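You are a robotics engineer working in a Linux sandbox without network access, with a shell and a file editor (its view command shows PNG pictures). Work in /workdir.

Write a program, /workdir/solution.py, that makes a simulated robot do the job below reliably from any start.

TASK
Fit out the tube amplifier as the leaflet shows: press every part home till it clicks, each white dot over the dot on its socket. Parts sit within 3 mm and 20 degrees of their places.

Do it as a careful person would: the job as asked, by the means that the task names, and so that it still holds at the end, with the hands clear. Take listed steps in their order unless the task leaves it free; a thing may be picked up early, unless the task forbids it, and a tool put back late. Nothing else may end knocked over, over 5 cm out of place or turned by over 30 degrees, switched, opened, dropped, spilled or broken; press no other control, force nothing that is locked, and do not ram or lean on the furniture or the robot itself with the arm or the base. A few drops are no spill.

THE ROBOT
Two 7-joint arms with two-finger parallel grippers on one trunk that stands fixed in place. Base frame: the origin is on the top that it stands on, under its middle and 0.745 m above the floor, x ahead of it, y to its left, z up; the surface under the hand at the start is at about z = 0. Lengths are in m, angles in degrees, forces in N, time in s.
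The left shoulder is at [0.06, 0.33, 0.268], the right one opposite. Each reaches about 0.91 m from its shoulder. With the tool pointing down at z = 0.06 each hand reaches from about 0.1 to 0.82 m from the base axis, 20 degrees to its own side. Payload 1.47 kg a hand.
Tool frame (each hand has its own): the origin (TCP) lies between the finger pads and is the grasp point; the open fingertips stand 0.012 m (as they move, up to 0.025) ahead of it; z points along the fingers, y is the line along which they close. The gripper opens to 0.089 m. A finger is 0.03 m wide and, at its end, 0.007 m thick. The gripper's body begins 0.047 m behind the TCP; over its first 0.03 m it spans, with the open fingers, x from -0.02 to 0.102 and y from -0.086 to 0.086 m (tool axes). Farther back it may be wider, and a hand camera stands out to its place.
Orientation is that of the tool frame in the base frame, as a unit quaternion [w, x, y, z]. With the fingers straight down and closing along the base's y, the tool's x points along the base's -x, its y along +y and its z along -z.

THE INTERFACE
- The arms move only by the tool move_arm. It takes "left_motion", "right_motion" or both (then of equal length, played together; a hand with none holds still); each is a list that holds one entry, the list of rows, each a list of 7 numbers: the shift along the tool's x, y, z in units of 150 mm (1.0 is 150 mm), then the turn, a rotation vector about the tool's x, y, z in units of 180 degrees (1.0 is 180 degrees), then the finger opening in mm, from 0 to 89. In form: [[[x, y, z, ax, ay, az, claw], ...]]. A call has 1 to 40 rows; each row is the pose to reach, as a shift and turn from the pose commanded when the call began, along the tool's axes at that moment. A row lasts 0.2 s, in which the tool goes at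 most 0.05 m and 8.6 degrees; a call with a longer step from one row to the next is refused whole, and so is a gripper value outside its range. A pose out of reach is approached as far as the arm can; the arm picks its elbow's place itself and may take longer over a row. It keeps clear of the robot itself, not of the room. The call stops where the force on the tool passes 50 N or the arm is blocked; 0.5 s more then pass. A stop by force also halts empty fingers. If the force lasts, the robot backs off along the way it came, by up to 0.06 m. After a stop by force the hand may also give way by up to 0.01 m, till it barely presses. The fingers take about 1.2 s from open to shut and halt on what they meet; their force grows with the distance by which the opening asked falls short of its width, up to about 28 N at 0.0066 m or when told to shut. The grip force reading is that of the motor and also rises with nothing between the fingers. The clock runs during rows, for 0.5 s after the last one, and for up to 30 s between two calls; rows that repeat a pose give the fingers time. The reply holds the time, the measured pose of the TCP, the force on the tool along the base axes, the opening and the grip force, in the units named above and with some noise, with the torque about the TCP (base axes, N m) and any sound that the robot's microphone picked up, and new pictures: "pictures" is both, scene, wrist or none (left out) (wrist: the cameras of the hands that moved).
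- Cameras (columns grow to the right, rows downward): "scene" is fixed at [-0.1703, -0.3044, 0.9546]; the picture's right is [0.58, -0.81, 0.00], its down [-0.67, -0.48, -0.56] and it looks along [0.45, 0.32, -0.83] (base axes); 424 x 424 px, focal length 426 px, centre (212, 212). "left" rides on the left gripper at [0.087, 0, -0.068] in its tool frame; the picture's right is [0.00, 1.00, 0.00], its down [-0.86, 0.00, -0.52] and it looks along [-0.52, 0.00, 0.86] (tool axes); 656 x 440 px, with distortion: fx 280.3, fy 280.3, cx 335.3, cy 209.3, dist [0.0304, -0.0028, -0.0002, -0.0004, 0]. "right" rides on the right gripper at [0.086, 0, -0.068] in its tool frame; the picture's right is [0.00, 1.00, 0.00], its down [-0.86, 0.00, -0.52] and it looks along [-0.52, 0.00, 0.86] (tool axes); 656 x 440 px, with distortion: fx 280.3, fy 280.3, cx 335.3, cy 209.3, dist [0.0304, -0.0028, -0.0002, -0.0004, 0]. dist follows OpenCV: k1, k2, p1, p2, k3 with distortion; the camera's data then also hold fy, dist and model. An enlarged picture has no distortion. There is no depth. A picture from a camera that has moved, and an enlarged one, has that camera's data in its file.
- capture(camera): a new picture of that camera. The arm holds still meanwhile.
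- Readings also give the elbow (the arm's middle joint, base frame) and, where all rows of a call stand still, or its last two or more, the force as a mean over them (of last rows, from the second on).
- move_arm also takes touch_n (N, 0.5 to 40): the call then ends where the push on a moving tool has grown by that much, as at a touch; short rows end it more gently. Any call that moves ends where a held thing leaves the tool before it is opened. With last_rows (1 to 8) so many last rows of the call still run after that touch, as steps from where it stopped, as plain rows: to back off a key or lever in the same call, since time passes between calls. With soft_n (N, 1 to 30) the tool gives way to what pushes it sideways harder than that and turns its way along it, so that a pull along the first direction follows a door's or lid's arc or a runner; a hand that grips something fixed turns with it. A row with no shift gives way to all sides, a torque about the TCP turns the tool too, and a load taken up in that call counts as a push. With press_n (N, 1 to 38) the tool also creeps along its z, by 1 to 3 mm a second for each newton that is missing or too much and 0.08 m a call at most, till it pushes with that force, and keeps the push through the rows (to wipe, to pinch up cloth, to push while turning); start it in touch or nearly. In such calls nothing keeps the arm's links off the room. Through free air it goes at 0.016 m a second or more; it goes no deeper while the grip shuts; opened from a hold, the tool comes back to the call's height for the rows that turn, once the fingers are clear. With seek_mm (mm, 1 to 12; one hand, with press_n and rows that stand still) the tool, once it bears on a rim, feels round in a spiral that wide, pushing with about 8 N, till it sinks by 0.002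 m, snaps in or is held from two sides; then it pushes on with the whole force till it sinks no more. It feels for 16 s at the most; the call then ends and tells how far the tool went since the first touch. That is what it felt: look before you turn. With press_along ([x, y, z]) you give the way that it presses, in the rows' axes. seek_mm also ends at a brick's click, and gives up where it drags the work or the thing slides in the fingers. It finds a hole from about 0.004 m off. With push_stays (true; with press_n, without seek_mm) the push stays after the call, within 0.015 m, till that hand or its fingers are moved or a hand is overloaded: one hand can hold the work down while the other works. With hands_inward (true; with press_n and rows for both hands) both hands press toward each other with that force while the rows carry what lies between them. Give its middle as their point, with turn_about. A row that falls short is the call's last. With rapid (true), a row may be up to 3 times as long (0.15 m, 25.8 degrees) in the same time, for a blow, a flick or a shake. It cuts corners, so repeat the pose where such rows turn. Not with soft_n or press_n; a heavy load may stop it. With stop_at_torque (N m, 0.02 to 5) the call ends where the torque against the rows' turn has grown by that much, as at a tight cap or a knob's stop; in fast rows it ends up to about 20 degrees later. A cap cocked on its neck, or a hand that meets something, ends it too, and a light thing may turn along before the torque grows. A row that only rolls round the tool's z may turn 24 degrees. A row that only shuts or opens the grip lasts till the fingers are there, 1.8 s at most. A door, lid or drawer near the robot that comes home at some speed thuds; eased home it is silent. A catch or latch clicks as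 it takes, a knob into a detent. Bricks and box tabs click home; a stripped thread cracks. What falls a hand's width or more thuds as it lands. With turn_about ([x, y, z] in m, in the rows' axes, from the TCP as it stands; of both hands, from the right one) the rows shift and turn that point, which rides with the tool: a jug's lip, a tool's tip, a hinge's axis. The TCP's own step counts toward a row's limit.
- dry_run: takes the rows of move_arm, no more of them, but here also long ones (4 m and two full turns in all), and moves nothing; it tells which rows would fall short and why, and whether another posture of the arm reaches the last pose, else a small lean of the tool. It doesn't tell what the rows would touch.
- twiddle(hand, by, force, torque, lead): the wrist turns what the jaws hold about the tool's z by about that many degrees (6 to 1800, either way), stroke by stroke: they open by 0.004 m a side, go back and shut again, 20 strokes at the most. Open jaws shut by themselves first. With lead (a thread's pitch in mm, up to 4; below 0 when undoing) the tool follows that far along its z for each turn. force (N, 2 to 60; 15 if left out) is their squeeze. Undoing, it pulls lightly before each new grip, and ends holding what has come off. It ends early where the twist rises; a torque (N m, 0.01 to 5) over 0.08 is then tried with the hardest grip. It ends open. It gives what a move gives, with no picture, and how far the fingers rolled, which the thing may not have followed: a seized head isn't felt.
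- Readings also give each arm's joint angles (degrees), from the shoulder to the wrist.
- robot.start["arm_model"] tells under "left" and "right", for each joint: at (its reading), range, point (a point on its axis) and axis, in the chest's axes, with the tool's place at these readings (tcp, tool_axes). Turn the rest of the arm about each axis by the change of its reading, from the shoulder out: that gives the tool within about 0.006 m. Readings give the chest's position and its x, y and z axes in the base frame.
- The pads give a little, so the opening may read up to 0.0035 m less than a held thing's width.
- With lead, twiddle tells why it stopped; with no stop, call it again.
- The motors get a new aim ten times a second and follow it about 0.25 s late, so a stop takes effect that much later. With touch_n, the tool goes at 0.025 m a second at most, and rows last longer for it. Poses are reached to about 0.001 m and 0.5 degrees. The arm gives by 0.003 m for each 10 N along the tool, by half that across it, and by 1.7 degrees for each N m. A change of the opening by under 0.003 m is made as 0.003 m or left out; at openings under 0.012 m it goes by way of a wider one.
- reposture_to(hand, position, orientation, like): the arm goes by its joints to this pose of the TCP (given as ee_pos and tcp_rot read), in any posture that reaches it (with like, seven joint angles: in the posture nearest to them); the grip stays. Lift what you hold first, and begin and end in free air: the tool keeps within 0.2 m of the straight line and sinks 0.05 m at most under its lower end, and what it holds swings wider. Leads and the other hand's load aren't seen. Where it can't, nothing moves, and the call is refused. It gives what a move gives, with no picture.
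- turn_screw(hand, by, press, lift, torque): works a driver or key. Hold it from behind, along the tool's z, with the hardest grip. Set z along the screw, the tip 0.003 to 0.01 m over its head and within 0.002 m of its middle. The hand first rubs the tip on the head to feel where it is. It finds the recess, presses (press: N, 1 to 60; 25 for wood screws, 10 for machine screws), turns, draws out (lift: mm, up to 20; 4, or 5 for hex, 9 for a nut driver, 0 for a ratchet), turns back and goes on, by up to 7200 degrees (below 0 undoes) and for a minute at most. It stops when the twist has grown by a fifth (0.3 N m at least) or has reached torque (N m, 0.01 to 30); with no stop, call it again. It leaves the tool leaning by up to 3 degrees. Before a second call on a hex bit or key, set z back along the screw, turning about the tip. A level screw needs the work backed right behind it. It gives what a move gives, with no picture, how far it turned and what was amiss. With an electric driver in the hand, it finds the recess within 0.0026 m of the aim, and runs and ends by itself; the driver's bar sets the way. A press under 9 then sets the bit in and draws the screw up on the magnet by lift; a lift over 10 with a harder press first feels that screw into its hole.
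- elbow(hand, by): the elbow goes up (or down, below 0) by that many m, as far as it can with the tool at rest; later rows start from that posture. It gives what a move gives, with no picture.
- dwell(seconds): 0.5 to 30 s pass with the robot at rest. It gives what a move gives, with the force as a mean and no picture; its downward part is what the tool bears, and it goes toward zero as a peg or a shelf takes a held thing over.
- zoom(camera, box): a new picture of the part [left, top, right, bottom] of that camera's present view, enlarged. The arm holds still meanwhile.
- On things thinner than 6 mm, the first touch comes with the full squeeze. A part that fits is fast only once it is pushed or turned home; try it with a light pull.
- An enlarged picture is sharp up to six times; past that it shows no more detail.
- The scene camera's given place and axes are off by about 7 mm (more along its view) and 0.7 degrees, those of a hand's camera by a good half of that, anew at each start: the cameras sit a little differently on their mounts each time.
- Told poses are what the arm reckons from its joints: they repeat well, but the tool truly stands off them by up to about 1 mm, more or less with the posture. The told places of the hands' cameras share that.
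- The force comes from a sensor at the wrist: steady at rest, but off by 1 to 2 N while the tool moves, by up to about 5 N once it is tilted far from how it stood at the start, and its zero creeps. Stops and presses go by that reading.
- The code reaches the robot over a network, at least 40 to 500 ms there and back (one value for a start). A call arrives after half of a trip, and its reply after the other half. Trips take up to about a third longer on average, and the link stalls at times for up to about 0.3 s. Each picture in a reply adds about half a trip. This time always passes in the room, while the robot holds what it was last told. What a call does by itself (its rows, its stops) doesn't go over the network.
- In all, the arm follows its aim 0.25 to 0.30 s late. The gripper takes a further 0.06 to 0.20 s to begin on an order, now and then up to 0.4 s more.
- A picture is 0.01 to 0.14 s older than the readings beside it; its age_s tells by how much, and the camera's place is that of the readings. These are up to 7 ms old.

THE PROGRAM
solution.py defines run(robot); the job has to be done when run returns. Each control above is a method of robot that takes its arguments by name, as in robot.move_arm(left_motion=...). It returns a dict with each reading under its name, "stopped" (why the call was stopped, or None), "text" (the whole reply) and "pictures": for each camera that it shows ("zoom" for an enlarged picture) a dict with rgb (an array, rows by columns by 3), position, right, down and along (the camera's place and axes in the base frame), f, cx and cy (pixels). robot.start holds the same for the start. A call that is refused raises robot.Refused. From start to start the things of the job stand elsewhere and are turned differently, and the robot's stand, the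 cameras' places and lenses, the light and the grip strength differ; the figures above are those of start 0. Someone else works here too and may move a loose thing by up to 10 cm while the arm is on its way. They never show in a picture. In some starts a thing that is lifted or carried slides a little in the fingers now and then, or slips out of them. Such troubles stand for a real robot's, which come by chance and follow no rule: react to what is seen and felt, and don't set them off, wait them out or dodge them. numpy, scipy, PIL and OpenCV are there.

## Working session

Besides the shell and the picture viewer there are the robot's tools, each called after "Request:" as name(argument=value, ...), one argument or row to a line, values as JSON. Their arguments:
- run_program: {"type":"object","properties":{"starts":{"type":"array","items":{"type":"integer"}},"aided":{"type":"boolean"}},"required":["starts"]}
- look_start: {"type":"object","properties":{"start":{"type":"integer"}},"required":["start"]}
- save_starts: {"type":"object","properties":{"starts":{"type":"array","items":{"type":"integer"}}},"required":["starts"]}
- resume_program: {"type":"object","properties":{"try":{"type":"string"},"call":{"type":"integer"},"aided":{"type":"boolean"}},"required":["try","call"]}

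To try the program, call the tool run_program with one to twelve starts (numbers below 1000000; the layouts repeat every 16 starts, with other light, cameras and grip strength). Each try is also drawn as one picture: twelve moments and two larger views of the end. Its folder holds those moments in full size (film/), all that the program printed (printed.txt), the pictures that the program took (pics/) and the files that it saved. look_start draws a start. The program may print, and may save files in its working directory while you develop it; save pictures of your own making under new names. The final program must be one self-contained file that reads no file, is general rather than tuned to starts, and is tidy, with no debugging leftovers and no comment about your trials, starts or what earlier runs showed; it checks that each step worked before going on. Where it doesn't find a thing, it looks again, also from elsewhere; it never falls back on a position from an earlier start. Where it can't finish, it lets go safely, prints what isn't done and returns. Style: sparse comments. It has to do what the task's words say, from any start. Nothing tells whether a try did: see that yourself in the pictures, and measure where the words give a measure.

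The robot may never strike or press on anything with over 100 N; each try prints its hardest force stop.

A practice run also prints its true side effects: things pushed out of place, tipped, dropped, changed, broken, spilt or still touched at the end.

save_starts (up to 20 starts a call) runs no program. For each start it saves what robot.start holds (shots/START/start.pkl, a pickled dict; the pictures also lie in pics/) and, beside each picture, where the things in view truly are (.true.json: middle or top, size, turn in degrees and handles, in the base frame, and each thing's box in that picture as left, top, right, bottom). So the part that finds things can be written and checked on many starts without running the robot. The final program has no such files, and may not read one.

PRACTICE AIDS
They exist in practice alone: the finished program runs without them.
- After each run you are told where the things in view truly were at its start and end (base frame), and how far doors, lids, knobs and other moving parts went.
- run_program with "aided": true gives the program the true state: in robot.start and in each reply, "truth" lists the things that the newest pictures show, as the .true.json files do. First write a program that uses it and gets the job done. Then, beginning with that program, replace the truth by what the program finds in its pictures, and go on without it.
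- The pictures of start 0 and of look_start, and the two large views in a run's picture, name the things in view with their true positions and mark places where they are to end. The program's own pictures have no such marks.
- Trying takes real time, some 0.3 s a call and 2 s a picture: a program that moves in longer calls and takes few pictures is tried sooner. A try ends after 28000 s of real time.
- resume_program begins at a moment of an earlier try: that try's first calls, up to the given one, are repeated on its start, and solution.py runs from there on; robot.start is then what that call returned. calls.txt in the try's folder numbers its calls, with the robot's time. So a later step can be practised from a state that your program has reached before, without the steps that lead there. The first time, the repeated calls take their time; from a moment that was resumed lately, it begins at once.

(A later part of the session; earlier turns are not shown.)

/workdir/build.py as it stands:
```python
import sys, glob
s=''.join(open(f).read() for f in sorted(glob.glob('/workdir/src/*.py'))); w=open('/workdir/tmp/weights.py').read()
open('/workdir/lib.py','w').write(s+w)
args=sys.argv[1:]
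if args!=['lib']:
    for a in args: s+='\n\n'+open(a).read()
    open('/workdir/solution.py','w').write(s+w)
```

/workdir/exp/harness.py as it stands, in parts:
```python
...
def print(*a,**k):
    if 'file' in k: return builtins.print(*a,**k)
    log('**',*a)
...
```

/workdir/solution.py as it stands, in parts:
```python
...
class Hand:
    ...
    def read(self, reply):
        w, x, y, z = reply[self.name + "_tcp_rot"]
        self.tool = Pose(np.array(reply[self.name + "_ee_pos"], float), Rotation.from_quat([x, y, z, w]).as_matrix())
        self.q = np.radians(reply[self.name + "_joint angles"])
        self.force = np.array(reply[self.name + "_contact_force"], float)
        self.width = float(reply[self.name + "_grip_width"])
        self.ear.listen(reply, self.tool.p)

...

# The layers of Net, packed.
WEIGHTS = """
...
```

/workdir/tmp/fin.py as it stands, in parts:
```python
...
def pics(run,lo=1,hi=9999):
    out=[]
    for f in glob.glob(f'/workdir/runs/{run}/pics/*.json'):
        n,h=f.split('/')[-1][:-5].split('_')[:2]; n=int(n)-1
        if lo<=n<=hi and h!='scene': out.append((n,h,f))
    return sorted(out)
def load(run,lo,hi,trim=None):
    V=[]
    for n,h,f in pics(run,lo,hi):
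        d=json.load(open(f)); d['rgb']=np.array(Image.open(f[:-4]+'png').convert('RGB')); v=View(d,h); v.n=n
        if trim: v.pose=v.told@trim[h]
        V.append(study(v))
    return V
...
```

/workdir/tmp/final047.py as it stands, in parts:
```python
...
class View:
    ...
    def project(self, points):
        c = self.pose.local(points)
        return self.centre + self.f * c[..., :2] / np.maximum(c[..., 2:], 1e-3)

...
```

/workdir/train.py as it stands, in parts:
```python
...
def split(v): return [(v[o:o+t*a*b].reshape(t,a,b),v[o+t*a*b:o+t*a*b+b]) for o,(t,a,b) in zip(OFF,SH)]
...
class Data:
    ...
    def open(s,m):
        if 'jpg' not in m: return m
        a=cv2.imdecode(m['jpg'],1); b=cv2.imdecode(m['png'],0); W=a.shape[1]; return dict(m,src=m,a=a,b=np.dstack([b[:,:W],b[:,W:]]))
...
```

```bash
cd /workdir; python3 - <<'E'
import ast,re,collections
src=open('solution.py').read(); t=ast.parse(src)
code=src[:src.index('# The layers of Net')]
words=collections.Counter(re.findall(r'\w+',code))
names=set()
for n in ast.walk(t):
    if isinstance(n,(ast.FunctionDef,ast.ClassDef)): names.add(n.name)
    elif isinstance(n,ast.Name) and isinstance(n.ctx,ast.Store): names.add(n.id)
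    elif isinstance(n,ast.Attribute) and isinstance(n.ctx,ast.Store): names.add(n.attr)
    elif isinstance(n,ast.alias): names.add((n.asname or n.name).split('.')[0])
print('used once:',[n for n in names if words[n]<2])
print('io:',re.findall(r'open\(|np\.load|pickle|truth|imwrite|time\.',code))
print([l.strip()[:110] for l in code.splitlines() if 'print(' in l])
print([d for n in ast.walk(t) if isinstance(n,(ast.FunctionDef,ast.ClassDef)) and (d:=ast.get_docstring(n)) and re.search(r'\b(trial|start \d|run \d|earlier run|layout|tested|debug)',d)])
E
sed -n 2030,2042p solution.py | cut -c1-130; tail -n 2 solution.py | cut -c1-130
```

```text
used once: ['__matmul__', 'run', 'WEIGHTS', '__call__']
io: ['time.']
['print("A part was heard to come loose and has not clicked again.")', 'print(f"Setback: {setback}")', 'print("Not pressed home: " + ", ".join(undone) if undone else "Every part is pressed home.")']
[]
def run(robot):
    job = Job(robot)
    for kind in KINDS:
        if not job.fit_all(kind):
            break
    job.clear_hands()
    undone = [seat.kind.name for seat in job.bench.seats if not (seat.filled and seat.clicked)]
    print("Not pressed home: " + ", ".join(undone) if undone else "Every part is pressed home.")


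# The layers of Net, packed.
WEIGHTS = """
{Wp48S^xk9=GL@E0stWa8~^|S5YJf5;e+t+{{R34gMf{Pc6jJ5l?G;0wB|aM@^FH~y0nF3kAB?!)iiB6|K;GLpSA1VZ;Hfe!JHKDtQ<3yow{HajPkvyY)m>+
d<AH74Ebs{4|@V0X0|VF8putsmR_QDsB3;gk_Ix3*#H0l`7}VjvRfXv00Ezk1f<diD`ahLvBYQl0ssI200dcD
"""
```

Request:
run_program(
  starts=[257,259,261,262,263,264,265,266,269,274],
)

```text
start 257: the program ran to its end; ended at 2144 s after 1241 calls; force stops 0; side effects: none; picture: runs/048_start257/film.png
truly, at the start (base frame, m): tube amplifier chassis middle [0.282, 0.137, 0.059], turned -91.0 degrees; black power tube middle [0.577, 0.525, 0.016], turned -179.0 degrees; black power tube middle [0.42, 0.488, 0.06], turned -115.0 degrees; black power tube middle [0.417, 0.38, 0.037], turned 90.0 degrees; black power tube middle [0.501, 0.392, 0.017], turned -23.0 degrees; brown rectifier tube middle [0.295, 0.356, 0.029], turned 11.0 degrees; blue capacitor middle [0.335, 0.535, 0.048], turned -68.0 degrees; blue capacitor middle [0.289, 0.521, 0.026], turned 20.0 degrees; small radio tube middle [0.306, -0.19, 0.021], turned -176.0 degrees; tube shield middle [0.569, -0.201, 0.014], turned 179.0 degrees; small radio tube middle [0.459, -0.003, 0.011], turned -1.0 degrees; tube shield middle [0.347, -0.109, 0.024], turned -55.0 degrees; small radio tube middle [0.39, -0.118, 0.021], turned 180.0 degrees; tube shield middle [0.344, -0.26, 0.024], turned -56.0 degrees; amplifier knob middle [0.227, -0.135, 0.019], turned -179.0 degrees; amplifier knob middle [0.276, -0.126, 0.019], turned 169.0 degrees
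truly, at the end (base frame, m): tube amplifier chassis middle [0.282, 0.137, 0.059], turned -91.0 degrees; black power tube middle [0.288, 0.029, 0.094], turned -89.0 degrees; black power tube middle [0.291, 0.245, 0.094], turned -91.0 degrees; black power tube middle [0.29, 0.193, 0.094], turned -92.0 degrees; black power tube middle [0.289, 0.081, 0.094], turned -91.0 degrees; brown rectifier tube middle [0.29, 0.137, 0.099], turned -93.0 degrees; blue capacitor middle [0.236, 0.027, 0.082], turned -93.0 degrees; blue capacitor middle [0.239, 0.247, 0.082], turned -95.0 degrees; tube shield middle [0.242, 0.137, 0.077], turned 95.0 degrees; tube shield middle [0.241, 0.082, 0.077], turned 114.0 degrees; tube shield middle [0.242, 0.192, 0.077], turned 75.0 degrees; amplifier knob middle [0.199, 0.083, 0.057], turned 45.0 degrees; amplifier knob middle [0.2, 0.193, 0.057], turned -53.0 degrees; amplifier knob middle [0.2, 0.138, 0.057], turned 94.0 degrees; pilot lamp jewel middle [0.195, 0.028, 0.057], turned -29.0 degrees; first tube amplifier parts board middle [0.335, 0.455, 0.011], turned -90.0 degrees
Every part is pressed home.

start 259: the program ran to its end; ended at 1878 s after 1298 calls; force stops 0; side effects: none; picture: runs/048_start259/film.png
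truly, at the start (base frame, m): tube amplifier chassis middle [0.309, 0.107, 0.059], turned 8.0 degrees; black power tube middle [0.457, 0.534, 0.025], turned 142.0 degrees; black power tube middle [0.469, 0.44, 0.025], turned 144.0 degrees; black power tube middle [0.42, 0.372, 0.06], turned -60.0 degrees; black power tube middle [0.416, 0.304, 0.037], turned -86.0 degrees; brown rectifier tube middle [0.287, 0.419, 0.029], turned -29.0 degrees; blue capacitor middle [0.377, 0.433, 0.027], turned 174.0 degrees; blue capacitor middle [0.293, 0.289, 0.027], turned 56.0 degrees; small radio tube middle [0.319, -0.316, 0.021], turned 69.0 degrees; tube shield middle [0.396, -0.061, 0.019], turned -150.0 degrees; small radio tube middle [0.484, -0.145, 0.017], turned 39.0 degrees; tube shield middle [0.299, -0.213, 0.024], turned -67.0 degrees; small radio tube middle [0.317, -0.272, 0.021], turned 128.0 degrees; tube shield middle [0.364, -0.25, 0.024], turned 172.0 degrees; amplifier knob middle [0.176, -0.189, 0.009], turned -145.0 degrees; amplifier knob middle [0.216, -0.072, 0.012], turned 0.0 degrees
truly, at the end (base frame, m): tube amplifier chassis middle [0.309, 0.107, 0.059], turned 8.0 degrees; black power tube middle [0.201, 0.1, 0.094], turned 13.0 degrees; black power tube middle [0.253, 0.107, 0.094], turned 6.0 degrees; black power tube middle [0.415, 0.131, 0.094], turned 6.0 degrees; black power tube middle [0.364, 0.123, 0.094], turned 7.0 degrees; brown rectifier tube middle [0.308, 0.115, 0.099], turned 10.0 degrees; blue capacitor middle [0.207, 0.047, 0.082], turned 8.0 degrees; blue capacitor middle [0.424, 0.079, 0.082], turned 11.0 degrees; tube shield middle [0.315, 0.068, 0.077], turned 35.0 degrees; small radio tube middle [0.37, 0.076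, 0.077], turned -142.0 degrees; tube shield middle [0.37, 0.076, 0.077], turned 153.0 degrees; tube shield middle [0.261, 0.06, 0.077], turned 91.0 degrees; amplifier knob middle [0.321, 0.026, 0.057], turned 48.0 degrees; amplifier knob middle [0.267, 0.018, 0.057], turned -47.0 degrees; amplifier knob middle [0.376, 0.034, 0.057], turned -63.0 degrees; pilot lamp jewel middle [0.431, 0.039, 0.057], turned 88.0 degrees
Setback: the knob slipped out of the fingers
Every part is pressed home.

start 261: the program ran to its end; ended at 1956 s after 1205 calls; force stops 0; side effects: none; picture: runs/048_start261/film.png
truly, at the start (base frame, m): tube amplifier chassis middle [0.295, 0.149, 0.059], turned -92.0 degrees; black power tube middle [0.505, 0.511, 0.017], turned -99.0 degrees; black power tube middle [0.572, 0.417, 0.016], turned -10.0 degrees; black power tube middle [0.31, 0.326, 0.026], turned 86.0 degrees; black power tube middle [0.33, 0.453, 0.036], turned 83.0 degrees; brown rectifier tube middle [0.254, 0.401, 0.029], turned 167.0 degrees; blue capacitor middle [0.239, 0.554, 0.027], turned 173.0 degrees; blue capacitor middle [0.462, 0.247, 0.016], turned 114.0 degrees; small radio tube middle [0.54, -0.162, 0.011], turned -172.0 degrees; tube shield middle [0.358, -0.034, 0.024], turned 61.0 degrees; small radio tube middle [0.292, -0.131, 0.021], turned 122.0 degrees; tube shield middle [0.477, -0.112, 0.023], turned 69.0 degrees; small radio tube middle [0.456, -0.063, 0.02], turned -8.0 degrees; tube shield middle [0.377, -0.109, 0.024], turned 14.0 degrees; amplifier knob middle [0.248, -0.03, 0.019], turned -109.0 degrees; amplifier knob middle [0.152, -0.081, 0.009], turned 97.0 degrees
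truly, at the end (base frame, m): tube amplifier chassis middle [0.295, 0.149, 0.059], turned -92.0 degrees; black power tube middle [0.3, 0.041, 0.094], turned -89.0 degrees; black power tube middle [0.306, 0.257, 0.094], turned -90.0 degrees; black power tube middle [0.305, 0.205, 0.094], turned -92.0 degrees; black power tube middle [0.301, 0.093, 0.094], turned -94.0 degrees; brown rectifier tube middle [0.303, 0.149, 0.099], turned -91.0 degrees; blue capacitor middle [0.254, 0.26, 0.082], turned -93.0 degrees; blue capacitor middle [0.248, 0.04, 0.082], turned -91.0 degrees; tube shield middle [0.253, 0.095, 0.077], turned -114.0 degrees; small radio tube middle [0.253, 0.095, 0.077], turned -105.0 degrees; tube shield middle [0.255, 0.15, 0.077], turned 61.0 degrees; tube shield middle [0.257, 0.205, 0.077], turned -150.0 degrees; amplifier knob middle [0.211, 0.096, 0.057], turned -164.0 degrees; amplifier knob middle [0.213, 0.151, 0.057], turned -14.0 degrees; amplifier knob middle [0.215, 0.206, 0.057], turned -88.0 degrees; pilot lamp jewel middle [0.207, 0.041, 0.057], turned 175.0 degrees
Every part is pressed home.

start 262: the program ran to its end; ended at 2826 s after 1983 calls; force stops 0; side effects: none; picture: runs/048_start262/film.png
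truly, at the start (base frame, m): tube amplifier chassis middle [0.283, 0.053, 0.059], turned -92.0 degrees; black power tube middle [0.367, 0.46, 0.06], turned -85.0 degrees; black power tube middle [0.556, 0.287, 0.016], turned -15.0 degrees; black power tube middle [0.318, 0.294, 0.058], turned -47.0 degrees; black power tube middle [0.459, 0.17, 0.016], turned -88.0 degrees; brown rectifier tube middle [0.493, 0.427, 0.019], turned 155.0 degrees; blue capacitor middle [0.281, 0.445, 0.048], turned -71.0 degrees; blue capacitor middle [0.509, 0.316, 0.016], turned -42.0 degrees; small radio tube middle [0.36, -0.112, 0.017], turned 54.0 degrees; tube shield middle [0.46, -0.222, 0.024], turned -5.0 degrees; small radio tube middle [0.49, -0.31, 0.015], turned -45.0 degrees; tube shield middle [0.378, -0.278, 0.024], turned 12.0 degrees; small radio tube middle [0.469, -0.154, 0.02], turned 80.0 degrees; tube shield middle [0.31, -0.31, 0.024], turned -4.0 degrees; amplifier knob middle [0.237, -0.141, 0.019], turned 31.0 degrees; amplifier knob middle [0.162, -0.256, 0.009], turned -44.0 degrees
truly, at the end (base frame, m): tube amplifier chassis middle [0.283, 0.053, 0.059], turned -92.0 degrees; black power tube middle [0.288, -0.055, 0.094], turned -90.0 degrees; black power tube middle [0.289, -0.003, 0.094], turned -91.0 degrees; black power tube middle [0.294, 0.161, 0.094], turned -89.0 degrees; black power tube middle [0.292, 0.109, 0.094], turned -91.0 degrees; brown rectifier tube middle [0.291, 0.053, 0.099], turned -98.0 degrees; blue capacitor middle [0.236, -0.056, 0.082], turned -94.0 degrees; blue capacitor middle [0.242, 0.164, 0.082], turned -93.0 degrees; small radio tube middle [0.241, -0.001, 0.077], turned -96.0 degrees; tube shield middle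 [0.241, -0.001, 0.077], turned 126.0 degrees; tube shield middle [0.244, 0.109, 0.077], turned 67.0 degrees; small radio tube middle [0.243, 0.054, 0.077], turned -17.0 degrees; tube shield middle [0.243, 0.054, 0.077], turned -103.0 degrees; amplifier knob middle [0.199, 0.0, 0.057], turned -98.0 degrees; amplifier knob middle [0.201, 0.055, 0.057], turned -164.0 degrees; amplifier knob middle [0.202, 0.11, 0.057], turned 93.0 degrees
Setback: the shield slipped out of the fingers
Setback: the shield is not where it was
Setback: no loose shield is in sight
Setback: the shield is not where it was
Setback: no loose shield is in sight
Setback: the shield is not where it was
Setback: no loose shield is in sight
Setback: the shield is not where it was
Setback: no loose shield is in sight
Setback: the shield is not where it was
Setback: no loose shield is in sight
Setback: the shield is not where it was
Setback: no loose shield is in sight
Setback: the shield is not where it was
Setback: no loose shield is in sight
Setback: no loose shield is in sight
Every part is pressed home.

start 263: the program ran to its end; ended at 2403 s after 1478 calls; force stops 0; side effects: none; picture: runs/048_start263/film.png
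truly, at the start (base frame, m): tube amplifier chassis middle [0.238, 0.006, 0.059], turned -90.0 degrees; black power tube middle [0.528, 0.298, 0.016], turned -1.0 degrees; black power tube middle [0.245, 0.348, 0.026], turned -5.0 degrees; black power tube middle [0.33, 0.238, 0.026], turned -6.0 degrees; black power tube middle [0.222, 0.42, 0.026], turned 111.0 degrees; brown rectifier tube middle [0.362, 0.519, 0.019], turned -124.0 degrees; blue capacitor middle [0.439, 0.393, 0.024], turned 1.0 degrees; blue capacitor middle [0.269, 0.178, 0.027], turned 92.0 degrees; small radio tube middle [0.294, -0.162, 0.017], turned 122.0 degrees; tube shield middle [0.474, -0.306, 0.014], turned -11.0 degrees; small radio tube middle [0.349, -0.158, 0.016], turned 49.0 degrees; tube shield middle [0.439, -0.414, 0.021], turned -1.0 degrees; small radio tube middle [0.251, -0.282, 0.02], turned -169.0 degrees; tube shield middle [0.281, -0.341, 0.024], turned -177.0 degrees; amplifier knob middle [0.22, -0.226, 0.019], turned 139.0 degrees; amplifier knob middle [0.174, -0.233, 0.019], turned -72.0 degrees
truly, at the end (base frame, m): tube amplifier chassis middle [0.238, 0.006, 0.059], turned -90.0 degrees; black power tube middle [0.247, -0.102, 0.094], turned -92.0 degrees; black power tube middle [0.245, 0.062, 0.094], turned -91.0 degrees; black power tube middle [0.245, 0.114, 0.094], turned -93.0 degrees; black power tube middle [0.246, -0.05, 0.094], turned -91.0 degrees; brown rectifier tube middle [0.246, 0.006, 0.099], turned -86.0 degrees; blue capacitor middle [0.195, -0.105, 0.082], turned -93.0 degrees; blue capacitor middle [0.193, 0.115, 0.082], turned -92.0 degrees; tube shield middle [0.197, 0.06, 0.077], turned -134.0 degrees; small radio tube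 middle [0.198, -0.05, 0.077], turned 65.0 degrees; tube shield middle [0.198, 0.005, 0.077], turned 79.0 degrees; tube shield middle [0.198, -0.05, 0.077], turned -169.0 degrees; amplifier knob middle [0.156, 0.005, 0.057], turned 0.0 degrees; amplifier knob middle [0.155, 0.06, 0.057], turned -156.0 degrees; amplifier knob middle [0.156, -0.05, 0.057], turned 9.0 degrees; pilot lamp jewel middle [0.154, -0.105, 0.057], turned 33.0 degrees
Setback: the right hand stopped short
Setback: the capacitor slides off its socket
Setback: the shield meets something over its socket
Setback: a part has come loose at the shield
Setback: the left hand has no clear way to its goal
Setback: the left hand has no clear way to its goal
Every part is pressed home.

start 264: the program ran to its end; ended at 2353 s after 1387 calls; force stops 0; side effects: none; picture: runs/048_start264/film.png
truly, at the start (base frame, m): tube amplifier chassis middle [0.206, -0.033, 0.059], turned 180.0 degrees; black power tube middle [0.224, 0.184, 0.026], turned 52.0 degrees; black power tube middle [0.369, 0.317, 0.037], turned -96.0 degrees; black power tube middle [0.224, 0.09, 0.016], turned -92.0 degrees; black power tube middle [0.366, 0.157, 0.06], turned -98.0 degrees; brown rectifier tube middle [0.18, 0.268, 0.029], turned -89.0 degrees; blue capacitor middle [0.228, 0.375, 0.027], turned -109.0 degrees; blue capacitor middle [0.387, 0.066, 0.017], turned -99.0 degrees; small radio tube middle [0.34, -0.351, 0.021], turned -1.0 degrees; tube shield middle [0.416, -0.465, 0.024], turned 108.0 degrees; small radio tube middle [0.273, -0.159, 0.011], turned -56.0 degrees; tube shield middle [0.185, -0.173, 0.014], turned -32.0 degrees; small radio tube middle [0.253, -0.341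, 0.02], turned -22.0 degrees; tube shield middle [0.249, -0.455, 0.024], turned -114.0 degrees; amplifier knob middle [0.178, -0.291, 0.019], turned -113.0 degrees; amplifier knob middle [0.18, -0.345, 0.019], turned -176.0 degrees
truly, at the end (base frame, m): tube amplifier chassis middle [0.206, -0.033, 0.059], turned 180.0 degrees; black power tube middle [0.098, -0.041, 0.094], turned 178.0 degrees; black power tube middle [0.15, -0.041, 0.094], turned 178.0 degrees; black power tube middle [0.262, -0.042, 0.094], turned 178.0 degrees; black power tube middle [0.314, -0.042, 0.094], turned 177.0 degrees; brown rectifier tube middle [0.206, -0.041, 0.099], turned -179.0 degrees; blue capacitor middle [0.096, 0.012, 0.082], turned 180.0 degrees; blue capacitor middle [0.317, 0.01, 0.082], turned 176.0 degrees; tube shield middle [0.261, 0.006, 0.077], turned 109.0 degrees; tube shield middle [0.151, 0.007, 0.077], turned 151.0 degrees; tube shield middle [0.206, 0.007, 0.077], turned -158.0 degrees; amplifier knob middle [0.151, 0.049, 0.057], turned -119.0 degrees; pilot lamp jewel middle [0.096, 0.052, 0.057], turned -30.0 degrees; second tube amplifier parts board middle [0.288, -0.354, 0.011], turned -90.0 degrees
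Setback: the power tube is not where it was
Setback: the small tube sits askew in the fingers
Setback: the knob has moved
Setback: the knob is not where it was
Setback: the knob slipped out of the fingers
Every part is pressed home.

start 265: the program ran to its end; ended at 2591 s after 1317 calls; force stops 0; side effects: none; picture: runs/048_start265/film.png
truly, at the start (base frame, m): tube amplifier chassis middle [0.315, 0.15, 0.059], turned -90.0 degrees; black power tube middle [0.399, 0.699, 0.016], turned 62.0 degrees; black power tube middle [0.561, 0.637, 0.016], turned -150.0 degrees; black power tube middle [0.58, 0.547, 0.016], turned 35.0 degrees; black power tube middle [0.448, 0.28, 0.015], turned -133.0 degrees; brown rectifier tube middle [0.274, 0.489, 0.029], turned -60.0 degrees; blue capacitor middle [0.277, 0.577, 0.027], turned 63.0 degrees; blue capacitor middle [0.38, 0.372, 0.027], turned 20.0 degrees; small radio tube middle [0.457, -0.063, 0.021], turned 174.0 degrees; tube shield middle [0.467, -0.161, 0.024], turned -19.0 degrees; small radio tube middle [0.512, -0.294, 0.011], turned 149.0 degrees; tube shield middle [0.371, -0.143, 0.024], turned -145.0 degrees; small radio tube middle [0.39, -0.274, 0.02], turned -154.0 degrees; tube shield middle [0.366, -0.215, 0.024], turned -122.0 degrees; amplifier knob middle [0.192, -0.013, 0.012], turned 9.0 degrees; amplifier knob middle [0.277, -0.123, 0.019], turned 120.0 degrees
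truly, at the end (base frame, m): tube amplifier chassis middle [0.315, 0.15, 0.059], turned -90.0 degrees; black power tube middle [0.323, 0.042, 0.094], turned -95.0 degrees; black power tube middle [0.323, 0.258, 0.094], turned -94.0 degrees; black power tube middle [0.323, 0.094, 0.094], turned -90.0 degrees; black power tube middle [0.323, 0.206, 0.094], turned -89.0 degrees; brown rectifier tube middle [0.323, 0.15, 0.099], turned -87.0 degrees; blue capacitor middle [0.271, 0.04, 0.082], turned -93.0 degrees; blue capacitor middle [0.271, 0.26, 0.082], turned -90.0 degrees; tube shield middle [0.275, 0.095, 0.077], turned 97.0 degrees; tube shield middle [0.275, 0.15, 0.077], turned 135.0 degrees; small radio tube middle [0.275, 0.095, 0.077], turned 94.0 degrees; tube shield middle [0.275, 0.205, 0.077], turned -54.0 degrees; amplifier knob middle [0.233, 0.15, 0.057], turned -128.0 degrees; amplifier knob middle [0.233, 0.205, 0.057], turned -101.0 degrees; amplifier knob middle [0.233, 0.095, 0.057], turned 38.0 degrees; pilot lamp jewel middle [0.23, 0.04, 0.057], turned -9.0 degrees
Setback: the knob slipped out of the fingers
Every part is pressed home.

start 266: the program ran to its end; ended at 2022 s after 1338 calls; force stops 0; side effects: none; picture: runs/048_start266/film.png
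truly, at the start (base frame, m): tube amplifier chassis middle [0.251, -0.005, 0.059], turned -92.0 degrees; black power tube middle [0.325, 0.218, 0.025], turned -177.0 degrees; black power tube middle [0.537, 0.299, 0.016], turned 15.0 degrees; black power tube middle [0.503, 0.497, 0.016], turned -141.0 degrees; black power tube middle [0.461, 0.231, 0.02], turned 84.0 degrees; brown rectifier tube middle [0.225, 0.347, 0.029], turned 161.0 degrees; blue capacitor middle [0.236, 0.593, 0.017], turned -85.0 degrees; blue capacitor middle [0.328, 0.343, 0.026], turned 5.0 degrees; small radio tube middle [0.335, -0.187, 0.02], turned 116.0 degrees; tube shield middle [0.227, -0.246, 0.024], turned -157.0 degrees; small radio tube middle [0.4, -0.391, 0.02], turned 178.0 degrees; tube shield middle [0.264, -0.416, 0.024], turned 4.0 degrees; small radio tube middle [0.41, -0.318, 0.02], turned -162.0 degrees; tube shield middle [0.31, -0.254, 0.024], turned -135.0 degrees; amplifier knob middle [0.167, -0.247, 0.019], turned -132.0 degrees; amplifier knob middle [0.23, -0.184, 0.019], turned 130.0 degrees
truly, at the end (base frame, m): tube amplifier chassis middle [0.251, -0.005, 0.059], turned -92.0 degrees; black power tube middle [0.258, -0.061, 0.094], turned -97.0 degrees; black power tube middle [0.263, 0.103, 0.094], turned -93.0 degrees; black power tube middle [0.256, -0.113, 0.094], turned -100.0 degrees; black power tube middle [0.261, 0.051, 0.094], turned -98.0 degrees; brown rectifier tube middle [0.259, -0.005, 0.099], turned -97.0 degrees; blue capacitor middle [0.204, -0.113, 0.082], turned -94.0 degrees; blue capacitor middle [0.211, 0.106, 0.082], turned -98.0 degrees; tube shield middle [0.213, 0.051, 0.077], turned -132.0 degrees; small radio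 tube middle [0.21, -0.059, 0.077], turned 150.0 degrees; tube shield middle [0.211, -0.004, 0.077], turned 112.0 degrees; tube shield middle [0.21, -0.059, 0.077], turned -176.0 degrees; amplifier knob middle [0.171, 0.053, 0.057], turned 38.0 degrees; amplifier knob middle [0.169, -0.002, 0.057], turned 29.0 degrees; amplifier knob middle [0.168, -0.057, 0.057], turned 35.0 degrees; pilot lamp jewel middle [0.163, -0.112, 0.057], turned 11.0 degrees
Setback: the power tube does not show clearly in the fingers
Setback: the fingers did not close on the knob as they should
Setback: the knob is not where it was
Setback: the left hand has no clear way to its goal
Every part is pressed home.

start 269: the program ran to its end; ended at 1709 s after 1188 calls; force stops 0; side effects: none; picture: runs/048_start269/film.png
truly, at the start (base frame, m): tube amplifier chassis middle [0.331, 0.12, 0.059], turned 175.0 degrees; black power tube middle [0.42, 0.504, 0.06], turned -82.0 degrees; black power tube middle [0.578, 0.433, 0.016], turned 146.0 degrees; black power tube middle [0.388, 0.257, 0.022], turned 16.0 degrees; black power tube middle [0.42, 0.306, 0.06], turned -96.0 degrees; brown rectifier tube middle [0.338, 0.375, 0.04], turned 115.0 degrees; blue capacitor middle [0.329, 0.536, 0.027], turned -102.0 degrees; blue capacitor middle [0.286, 0.288, 0.026], turned 40.0 degrees; small radio tube middle [0.378, -0.158, 0.02], turned -145.0 degrees; tube shield middle [0.333, -0.329, 0.024], turned 87.0 degrees; small radio tube middle [0.367, -0.067, 0.017], turned 58.0 degrees; tube shield middle [0.452, -0.287, 0.024], turned -177.0 degrees; small radio tube middle [0.38, -0.311, 0.02], turned 175.0 degrees; tube shield middle [0.319, -0.19,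 0.024], turned -140.0 degrees; amplifier knob middle [0.211, -0.109, 0.019], turned 37.0 degrees; amplifier knob middle [0.216, -0.169, 0.019], turned -22.0 degrees
truly, at the end (base frame, m): tube amplifier chassis middle [0.331, 0.12, 0.059], turned 175.0 degrees; black power tube middle [0.438, 0.102, 0.094], turned 175.0 degrees; black power tube middle [0.223, 0.122, 0.094], turned 179.0 degrees; black power tube middle [0.275, 0.117, 0.094], turned 177.0 degrees; black power tube middle [0.387, 0.107, 0.094], turned 175.0 degrees; brown rectifier tube middle [0.331, 0.112, 0.099], turned 176.0 degrees; blue capacitor middle [0.445, 0.154, 0.082], turned 174.0 degrees; blue capacitor middle [0.226, 0.173, 0.082], turned 173.0 degrees; tube shield middle [0.39, 0.155, 0.077], turned 150.0 degrees; tube shield middle [0.28, 0.165, 0.077], turned 115.0 degrees; tube shield middle [0.335, 0.16, 0.077], turned 73.0 degrees; amplifier knob middle [0.339, 0.202, 0.057], turned -148.0 degrees; amplifier knob middle [0.394, 0.197, 0.057], turned -89.0 degrees; amplifier knob middle [0.284, 0.207, 0.057], turned -45.0 degrees; pilot lamp jewel middle [0.23, 0.215, 0.057], turned 8.0 degrees; first tube amplifier parts board middle [0.335, 0.405, 0.011], turned -90.0 degrees
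Every part is pressed home.

start 274: the program ran to its end; ended at 2016 s after 1242 calls; force stops 0; side effects: none; picture: runs/048_start274/film.png
truly, at the start (base frame, m): tube amplifier chassis middle [0.315, -0.05, 0.059], turned -90.0 degrees; black power tube middle [0.416, 0.376, 0.06], turned -80.0 degrees; black power tube middle [0.414, 0.257, 0.036], turned 95.0 degrees; black power tube middle [0.322, 0.148, 0.026], turned 90.0 degrees; black power tube middle [0.28, 0.224, 0.026], turned -167.0 degrees; brown rectifier tube middle [0.524, 0.283, 0.019], turned -18.0 degrees; blue capacitor middle [0.549, 0.186, 0.017], turned 141.0 degrees; blue capacitor middle [0.267, 0.344, 0.027], turned 118.0 degrees; small radio tube middle [0.456, -0.297, 0.02], turned -151.0 degrees; tube shield middle [0.289, -0.229, 0.024], turned 108.0 degrees; small radio tube middle [0.422, -0.23, 0.02], turned -127.0 degrees; tube shield middle [0.293, -0.304, 0.024], turned 98.0 degrees; small radio tube middle [0.466, -0.247, 0.02], turned 33.0 degrees; tube shield middle [0.335, -0.356, 0.024], turned 104.0 degrees; amplifier knob middle [0.198, -0.245, 0.019], turned -147.0 degrees; amplifier knob middle [0.229, -0.317, 0.019], turned -21.0 degrees
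truly, at the end (base frame, m): tube amplifier chassis middle [0.315, -0.05, 0.059], turned -90.0 degrees; black power tube middle [0.323, -0.158, 0.094], turned -93.0 degrees; black power tube middle [0.323, 0.058, 0.094], turned -82.0 degrees; black power tube middle [0.323, -0.106, 0.094], turned -90.0 degrees; black power tube middle [0.323, 0.006, 0.094], turned -95.0 degrees; brown rectifier tube middle [0.323, -0.05, 0.099], turned -93.0 degrees; blue capacitor middle [0.271, 0.06, 0.082], turned -86.0 degrees; blue capacitor middle [0.271, -0.16, 0.082], turned -89.0 degrees; small radio tube middle [0.275, -0.105, 0.077], turned 75.0 degrees; tube shield middle [0.275, -0.05, 0.077], turned 29.0 degrees; small radio tube middle [0.275, -0.05, 0.077], turned 75.0 degrees; tube shield middle [0.275, 0.005, 0.077], turned 40.0 degrees; small radio tube middle [0.275, 0.005, 0.077], turned 65.0 degrees; tube shield middle [0.275, -0.105, 0.077], turned -24.0 degrees; amplifier knob middle [0.233, -0.05, 0.057], turned 115.0 degrees; amplifier knob middle [0.233, 0.005, 0.057], turned 20.0 degrees
Setback: the capacitor is not where it was
Setback: the capacitor has moved
Setback: the capacitor is not where it was
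Setback: the right hand has no clear way to its goal
Setback: the shield meets something over its socket
Every part is pressed home.
```

```bash
cd /workdir; cmp solution.py tmp/final047.py && echo same; python3 tmp/ends.py 048; cat tmp/fin.py; grep -n "def update" -A22 src/f_bench.py; sed -n 74,84p src/f_bench.py
```

```text
same
"""offline helpers for runs of the final build (pics/ + calls.txt)"""
import sys; sys.path.insert(0,'/workdir')
from rv import *
import glob, json
from PIL import Image
def pics(run,lo=1,hi=9999):
    out=[]
    for f in glob.glob(f'/workdir/runs/{run}/pics/*.json'):
        n,h=f.split('/')[-1][:-5].split('_')[:2]; n=int(n)-1
        if lo<=n<=hi and h!='scene': out.append((n,h,f))
    return sorted(out)
def load(run,lo,hi,trim=None):
    V=[]
    for n,h,f in pics(run,lo,hi):
        d=json.load(open(f)); d['rgb']=np.array(Image.open(f[:-4]+'png').convert('RGB')); v=View(d,h); v.n=n
        if trim: v.pose=v.told@trim[h]
        V.append(study(v))
    return V
def bench(run):
    class Rb: Refused=KeyboardInterrupt
    rb=Rb(); rb.start=pickle.load(open(f'/workdir/shots/{int(run.split("start")[1])%16}/start.pkl','rb')); return Job(rb)
def resurvey(J,V):
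    B=J.bench; B.fixtures=find_fixtures(V); J.true_up(B.fixtures,V,(16,10,6,4)); B.loose=B.parts_in(V,B.loose); J.true_up(B.fixtures+B.loose,V,(5,3,3))
    return [sum(p.kind is k for p in B.loose) for k in KINDS]
107:    def update(self, views, spot):
108-        """Take in close pictures of a spot: parts around it that came, went or moved."""
109-        def around(parts, radius=0.15):
110-            return [part for part in parts if np.linalg.norm((part.middle - spot)[:2]) < radius]
111-
112-        fresh = around(self.parts_in(views, around(self.loose)))
113-        gone = around(self.loose, 0.01) + [old for old in around(self.loose)
114-                                           if likeness(old.kind, old.middle[None], old.pose.axis[None], views)[0] < -0.3]
115-        self.loose = fresh + [old for old in self.loose
116-                              if old not in gone and all(old.distance(part.middle) > 0.003 for part in fresh)]
117-
118-    def floors(self):
119-        """A test for footprints: the height of the table or board under one that is level and bare, else None."""
120-        clutter = Clutter(self.things(), table=-1)
121-        corners = np.vstack([thing.pose.apply(thing.shapes[0].corners) for thing in self.fixtures])
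122-        surely_table = ConvexHull(corners[corners[:, 2] < 0.02, :2]).equations
123-
124-        def floor(points):
125-            for height in (2 * PLANK.half[2], 0.0):
126-                above, below = (clutter.distances(points * [1, 1, 0] + Z * (height + d), 0.01) for d in (0.009, -0.002))
127-                borne = below.max() < 0 if height else np.max(points[:, :2] @ surely_table[:, :2].T + surely_table[:, 2]) < 0
128-                if borne and above.min() > 0.008:
129-                    return height
        for part in sorted(found, key=lambda part: (part.support <= 0.5, -part.matched * part.support)):
            missing = Counter(wanted) - Counter(other.kind for other in parts)
            if (part.support > (0.3 if part.kind in missing else 0.5) and part.matched > 25
                    and -0.006 < self.gap_under(part) < 0.015
                    and all(other.distance(part.middle) > 0.003 for other in parts + fitted)):
                parts.append(part)
        return parts

    def ground(self, points, sunk=0.0):
        """The height of what lies under each point; racks count as lower by sunk."""
        ground = np.zeros(len(points))
```

View /workdir/tmp/o.png

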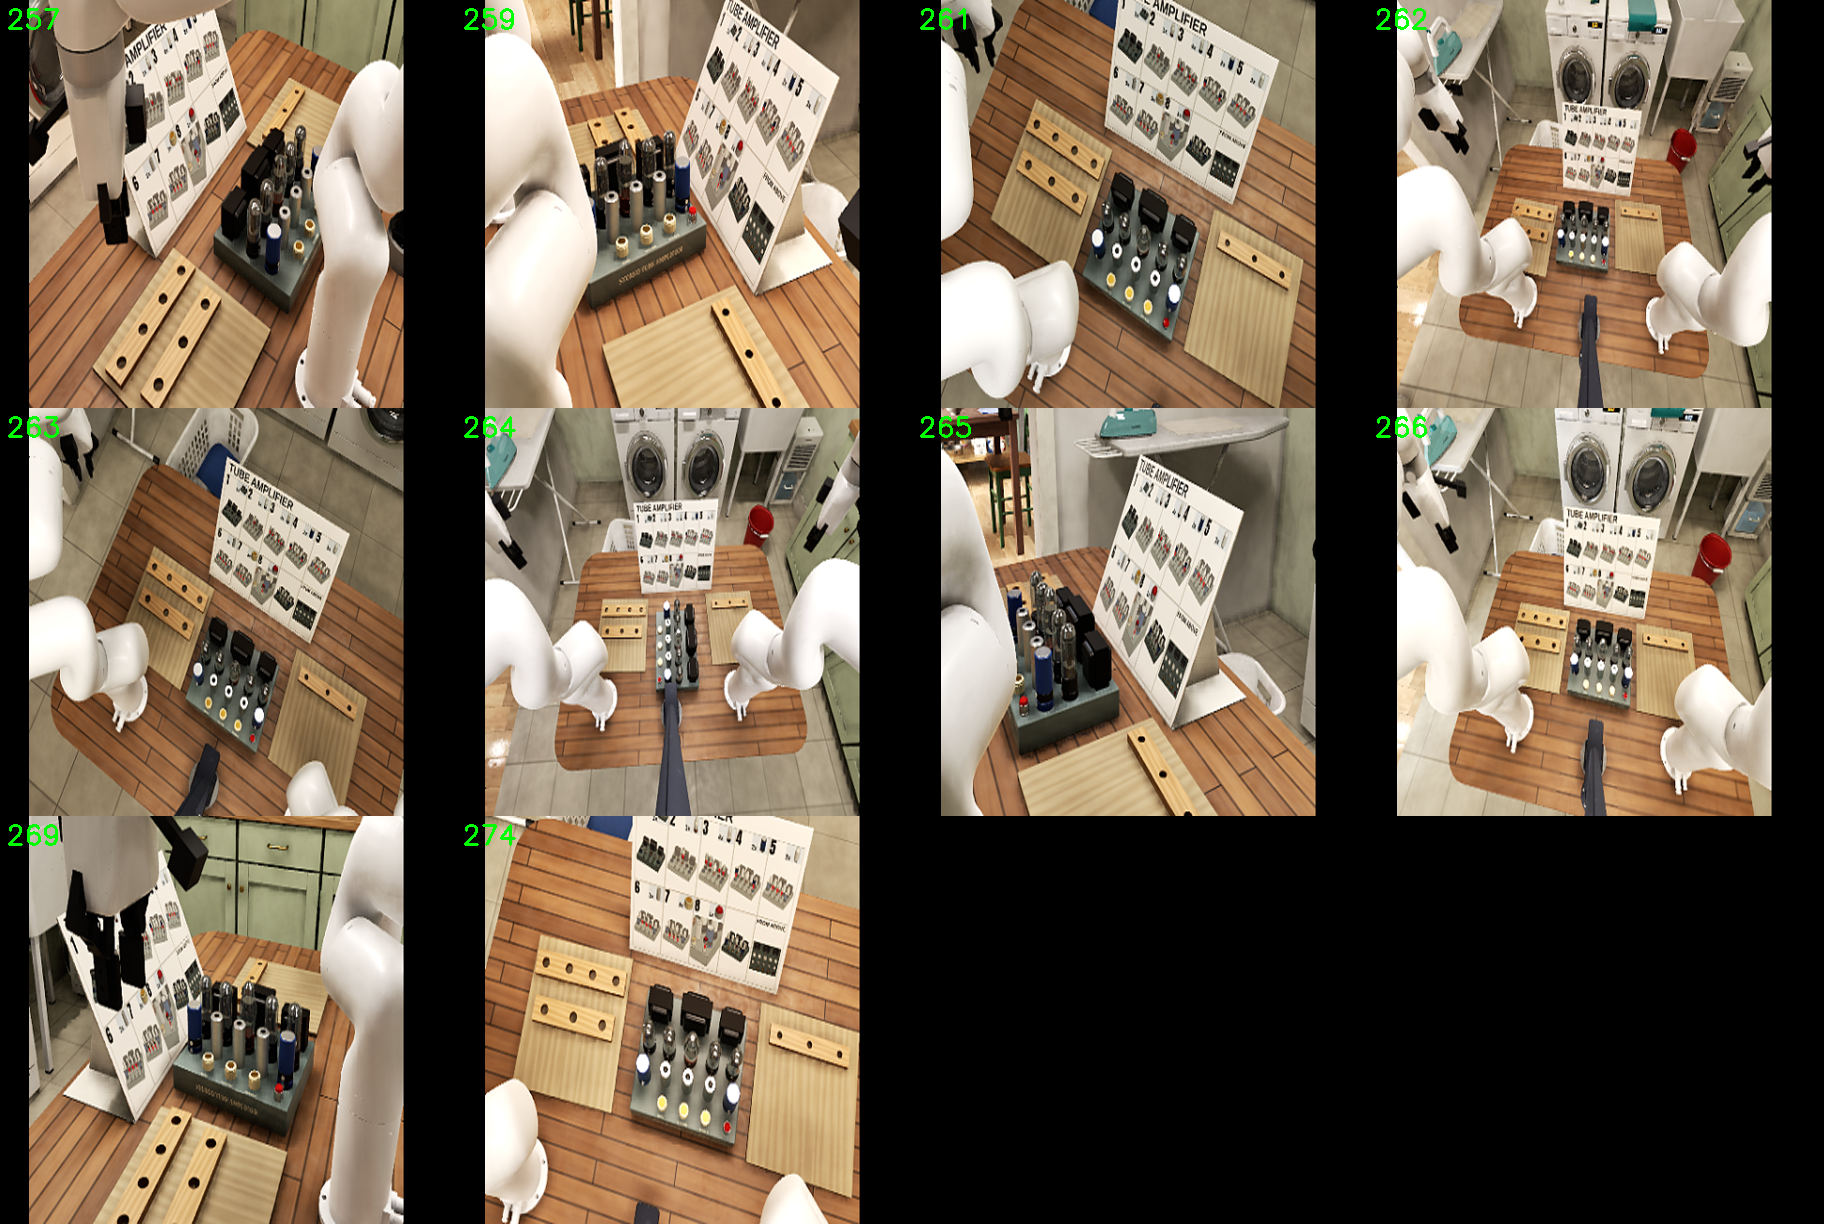

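```bash
cd /workdir; export OMP_NUM_THREADS=1; python3 build.py lib; cmp solution.py tmp/final047.py && echo same; cat > tmp/t262.py <<'E'
from fin import *
run='048_start262'
P=pics(run); calls=open(f'/workdir/runs/{run}/calls.txt').read().splitlines()
out=[]
for n,h,f in P:
    d=json.load(open(f)); p=np.array(d['position']); a=np.array(d['along'])
    out.append((n,h[0],(p*1000).round().astype(int).tolist()))
s=''
prev=None
for n,h,p in out:
    if n<600: continue
    tag='S' if p[2] in range(305,316) or p[2] in range(345,356) or p[2] in range(385,396) else f'{n}{h}{p}'
    if tag=='S' and prev=='S': continue
    s+=' '+(f'\nS{n}' if tag=='S' else tag); prev=tag
print(s[:5200])
E
cd tmp; python3 t262.py | cut -c1-330
```

```text
same
 607l[378, -154, 255] 609l[540, -32, 254] 613l[395, -126, 157] 625l[320, 52, 366] 626r[407, -76, 370] 636l[321, 213, 297] 638l[321, 213, 297] 640l[321, 213, 297] 645r[323, 20, 301] 647r[165, 90, 301] 670r[268, -116, 255] 673r[437, -158, 255] 677r[332, -184, 171] 694l[341, -251, 254] 696l[463, -91, 255] 700l[340, -230, 164] 709l[
S728 760r[242, -262, 255] 762r[461, -215, 255] 764r[380, -415, 255] 768r[322, -187, 160] 779l[408, 82, 378] 780r[320, -167, 248] 790r[320, -213, 296] 792r[320, -213, 296] 794r[320, -213, 296] 
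S798 826r[313, -447, 255] 829r[221, -150, 255] 833r[317, -212, 163] 
S845 889r[459, -79, 256] 891r[552, -374, 256] 895r[490, -322, 158] 906l[407, 82, 378] 907r[320, -167, 248] 917r[320, -213, 297] 919r[320, -213, 297] 921r[320, -213, 297] 
S925 954r[299, -339, 255] 956r[342, -171, 255] 
S958 1062r[343, -327, 255] 1064r[340, -171, 255] 
S1066 1142r[340, -328, 255] 1144r[204, -253, 255] 
S1146 1184r[376, -294, 255] 1186r[296, -159, 255] 
S1188 1265r[375, -205, 256] 1267r[253, -330, 256] 
S1269 1370r[343, -327, 254] 1372r[341, -171, 256] 
S1374 1448r[298, -391, 255] 1450r[341, -171, 255] 
S1453 1604r[368, -372, 256] 1606r[140, -161, 255] 1611r[299, -218, 199] 1626r[322, -310, 255] 1628r[229, -63, 255] 1632r[311, -314, 165] 1641l[407, 82, 378] 1642r[320, -166, 246] 1651r[320, -213, 296] 1653r[320, -213, 296] 1655r[320, -213, 296] 
S1659 1735l[159, -95, 255] 1738l[282, -219, 255] 1742l[294, -207, 161] 1750l[286, 4, 276] 1752l[113, -7, 276] 1780r[210, -333, 255] 1783r[162, -113, 255] 1788r[249, -144, 93] 1806r[399, -193, 256] 1809r[322, -329, 256] 1813r[341, -322, 160] 1821r[287, 38, 275] 1823r[116, 74, 274] 1913r[204, -244, 255] 1916r[276, -455, 254] 1920r
```

```bash
cd /workdir/tmp; export OMP_NUM_THREADS=1; cat > t262b.py <<'E'
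from fin import *
run='048_start262'; ims=[]
for n in (954,956,1062,1064,1142,1144,1184,1186,1265,1267,1604,1606,1611,1626,1628):
    v=load(run,n,n)[0]; c=v.project(np.array([.29,-.25,.02])).round().astype(int)
    im=cv2.getRectSubPix(v.rgb,(170,150),tuple(map(float,c)))[:,:,::-1]; im=cv2.resize(im,None,fx=2,fy=2,interpolation=cv2.INTER_CUBIC); cv2.putText(im,str(n),(4,20),0,.7,(0,255,0),2); ims.append(im)
cv2.imwrite('o.png',np.vstack([np.hstack(ims[i:i+5]) for i in range(0,15,5)]))
E
python3 t262b.py
```

```text
(no output)
```

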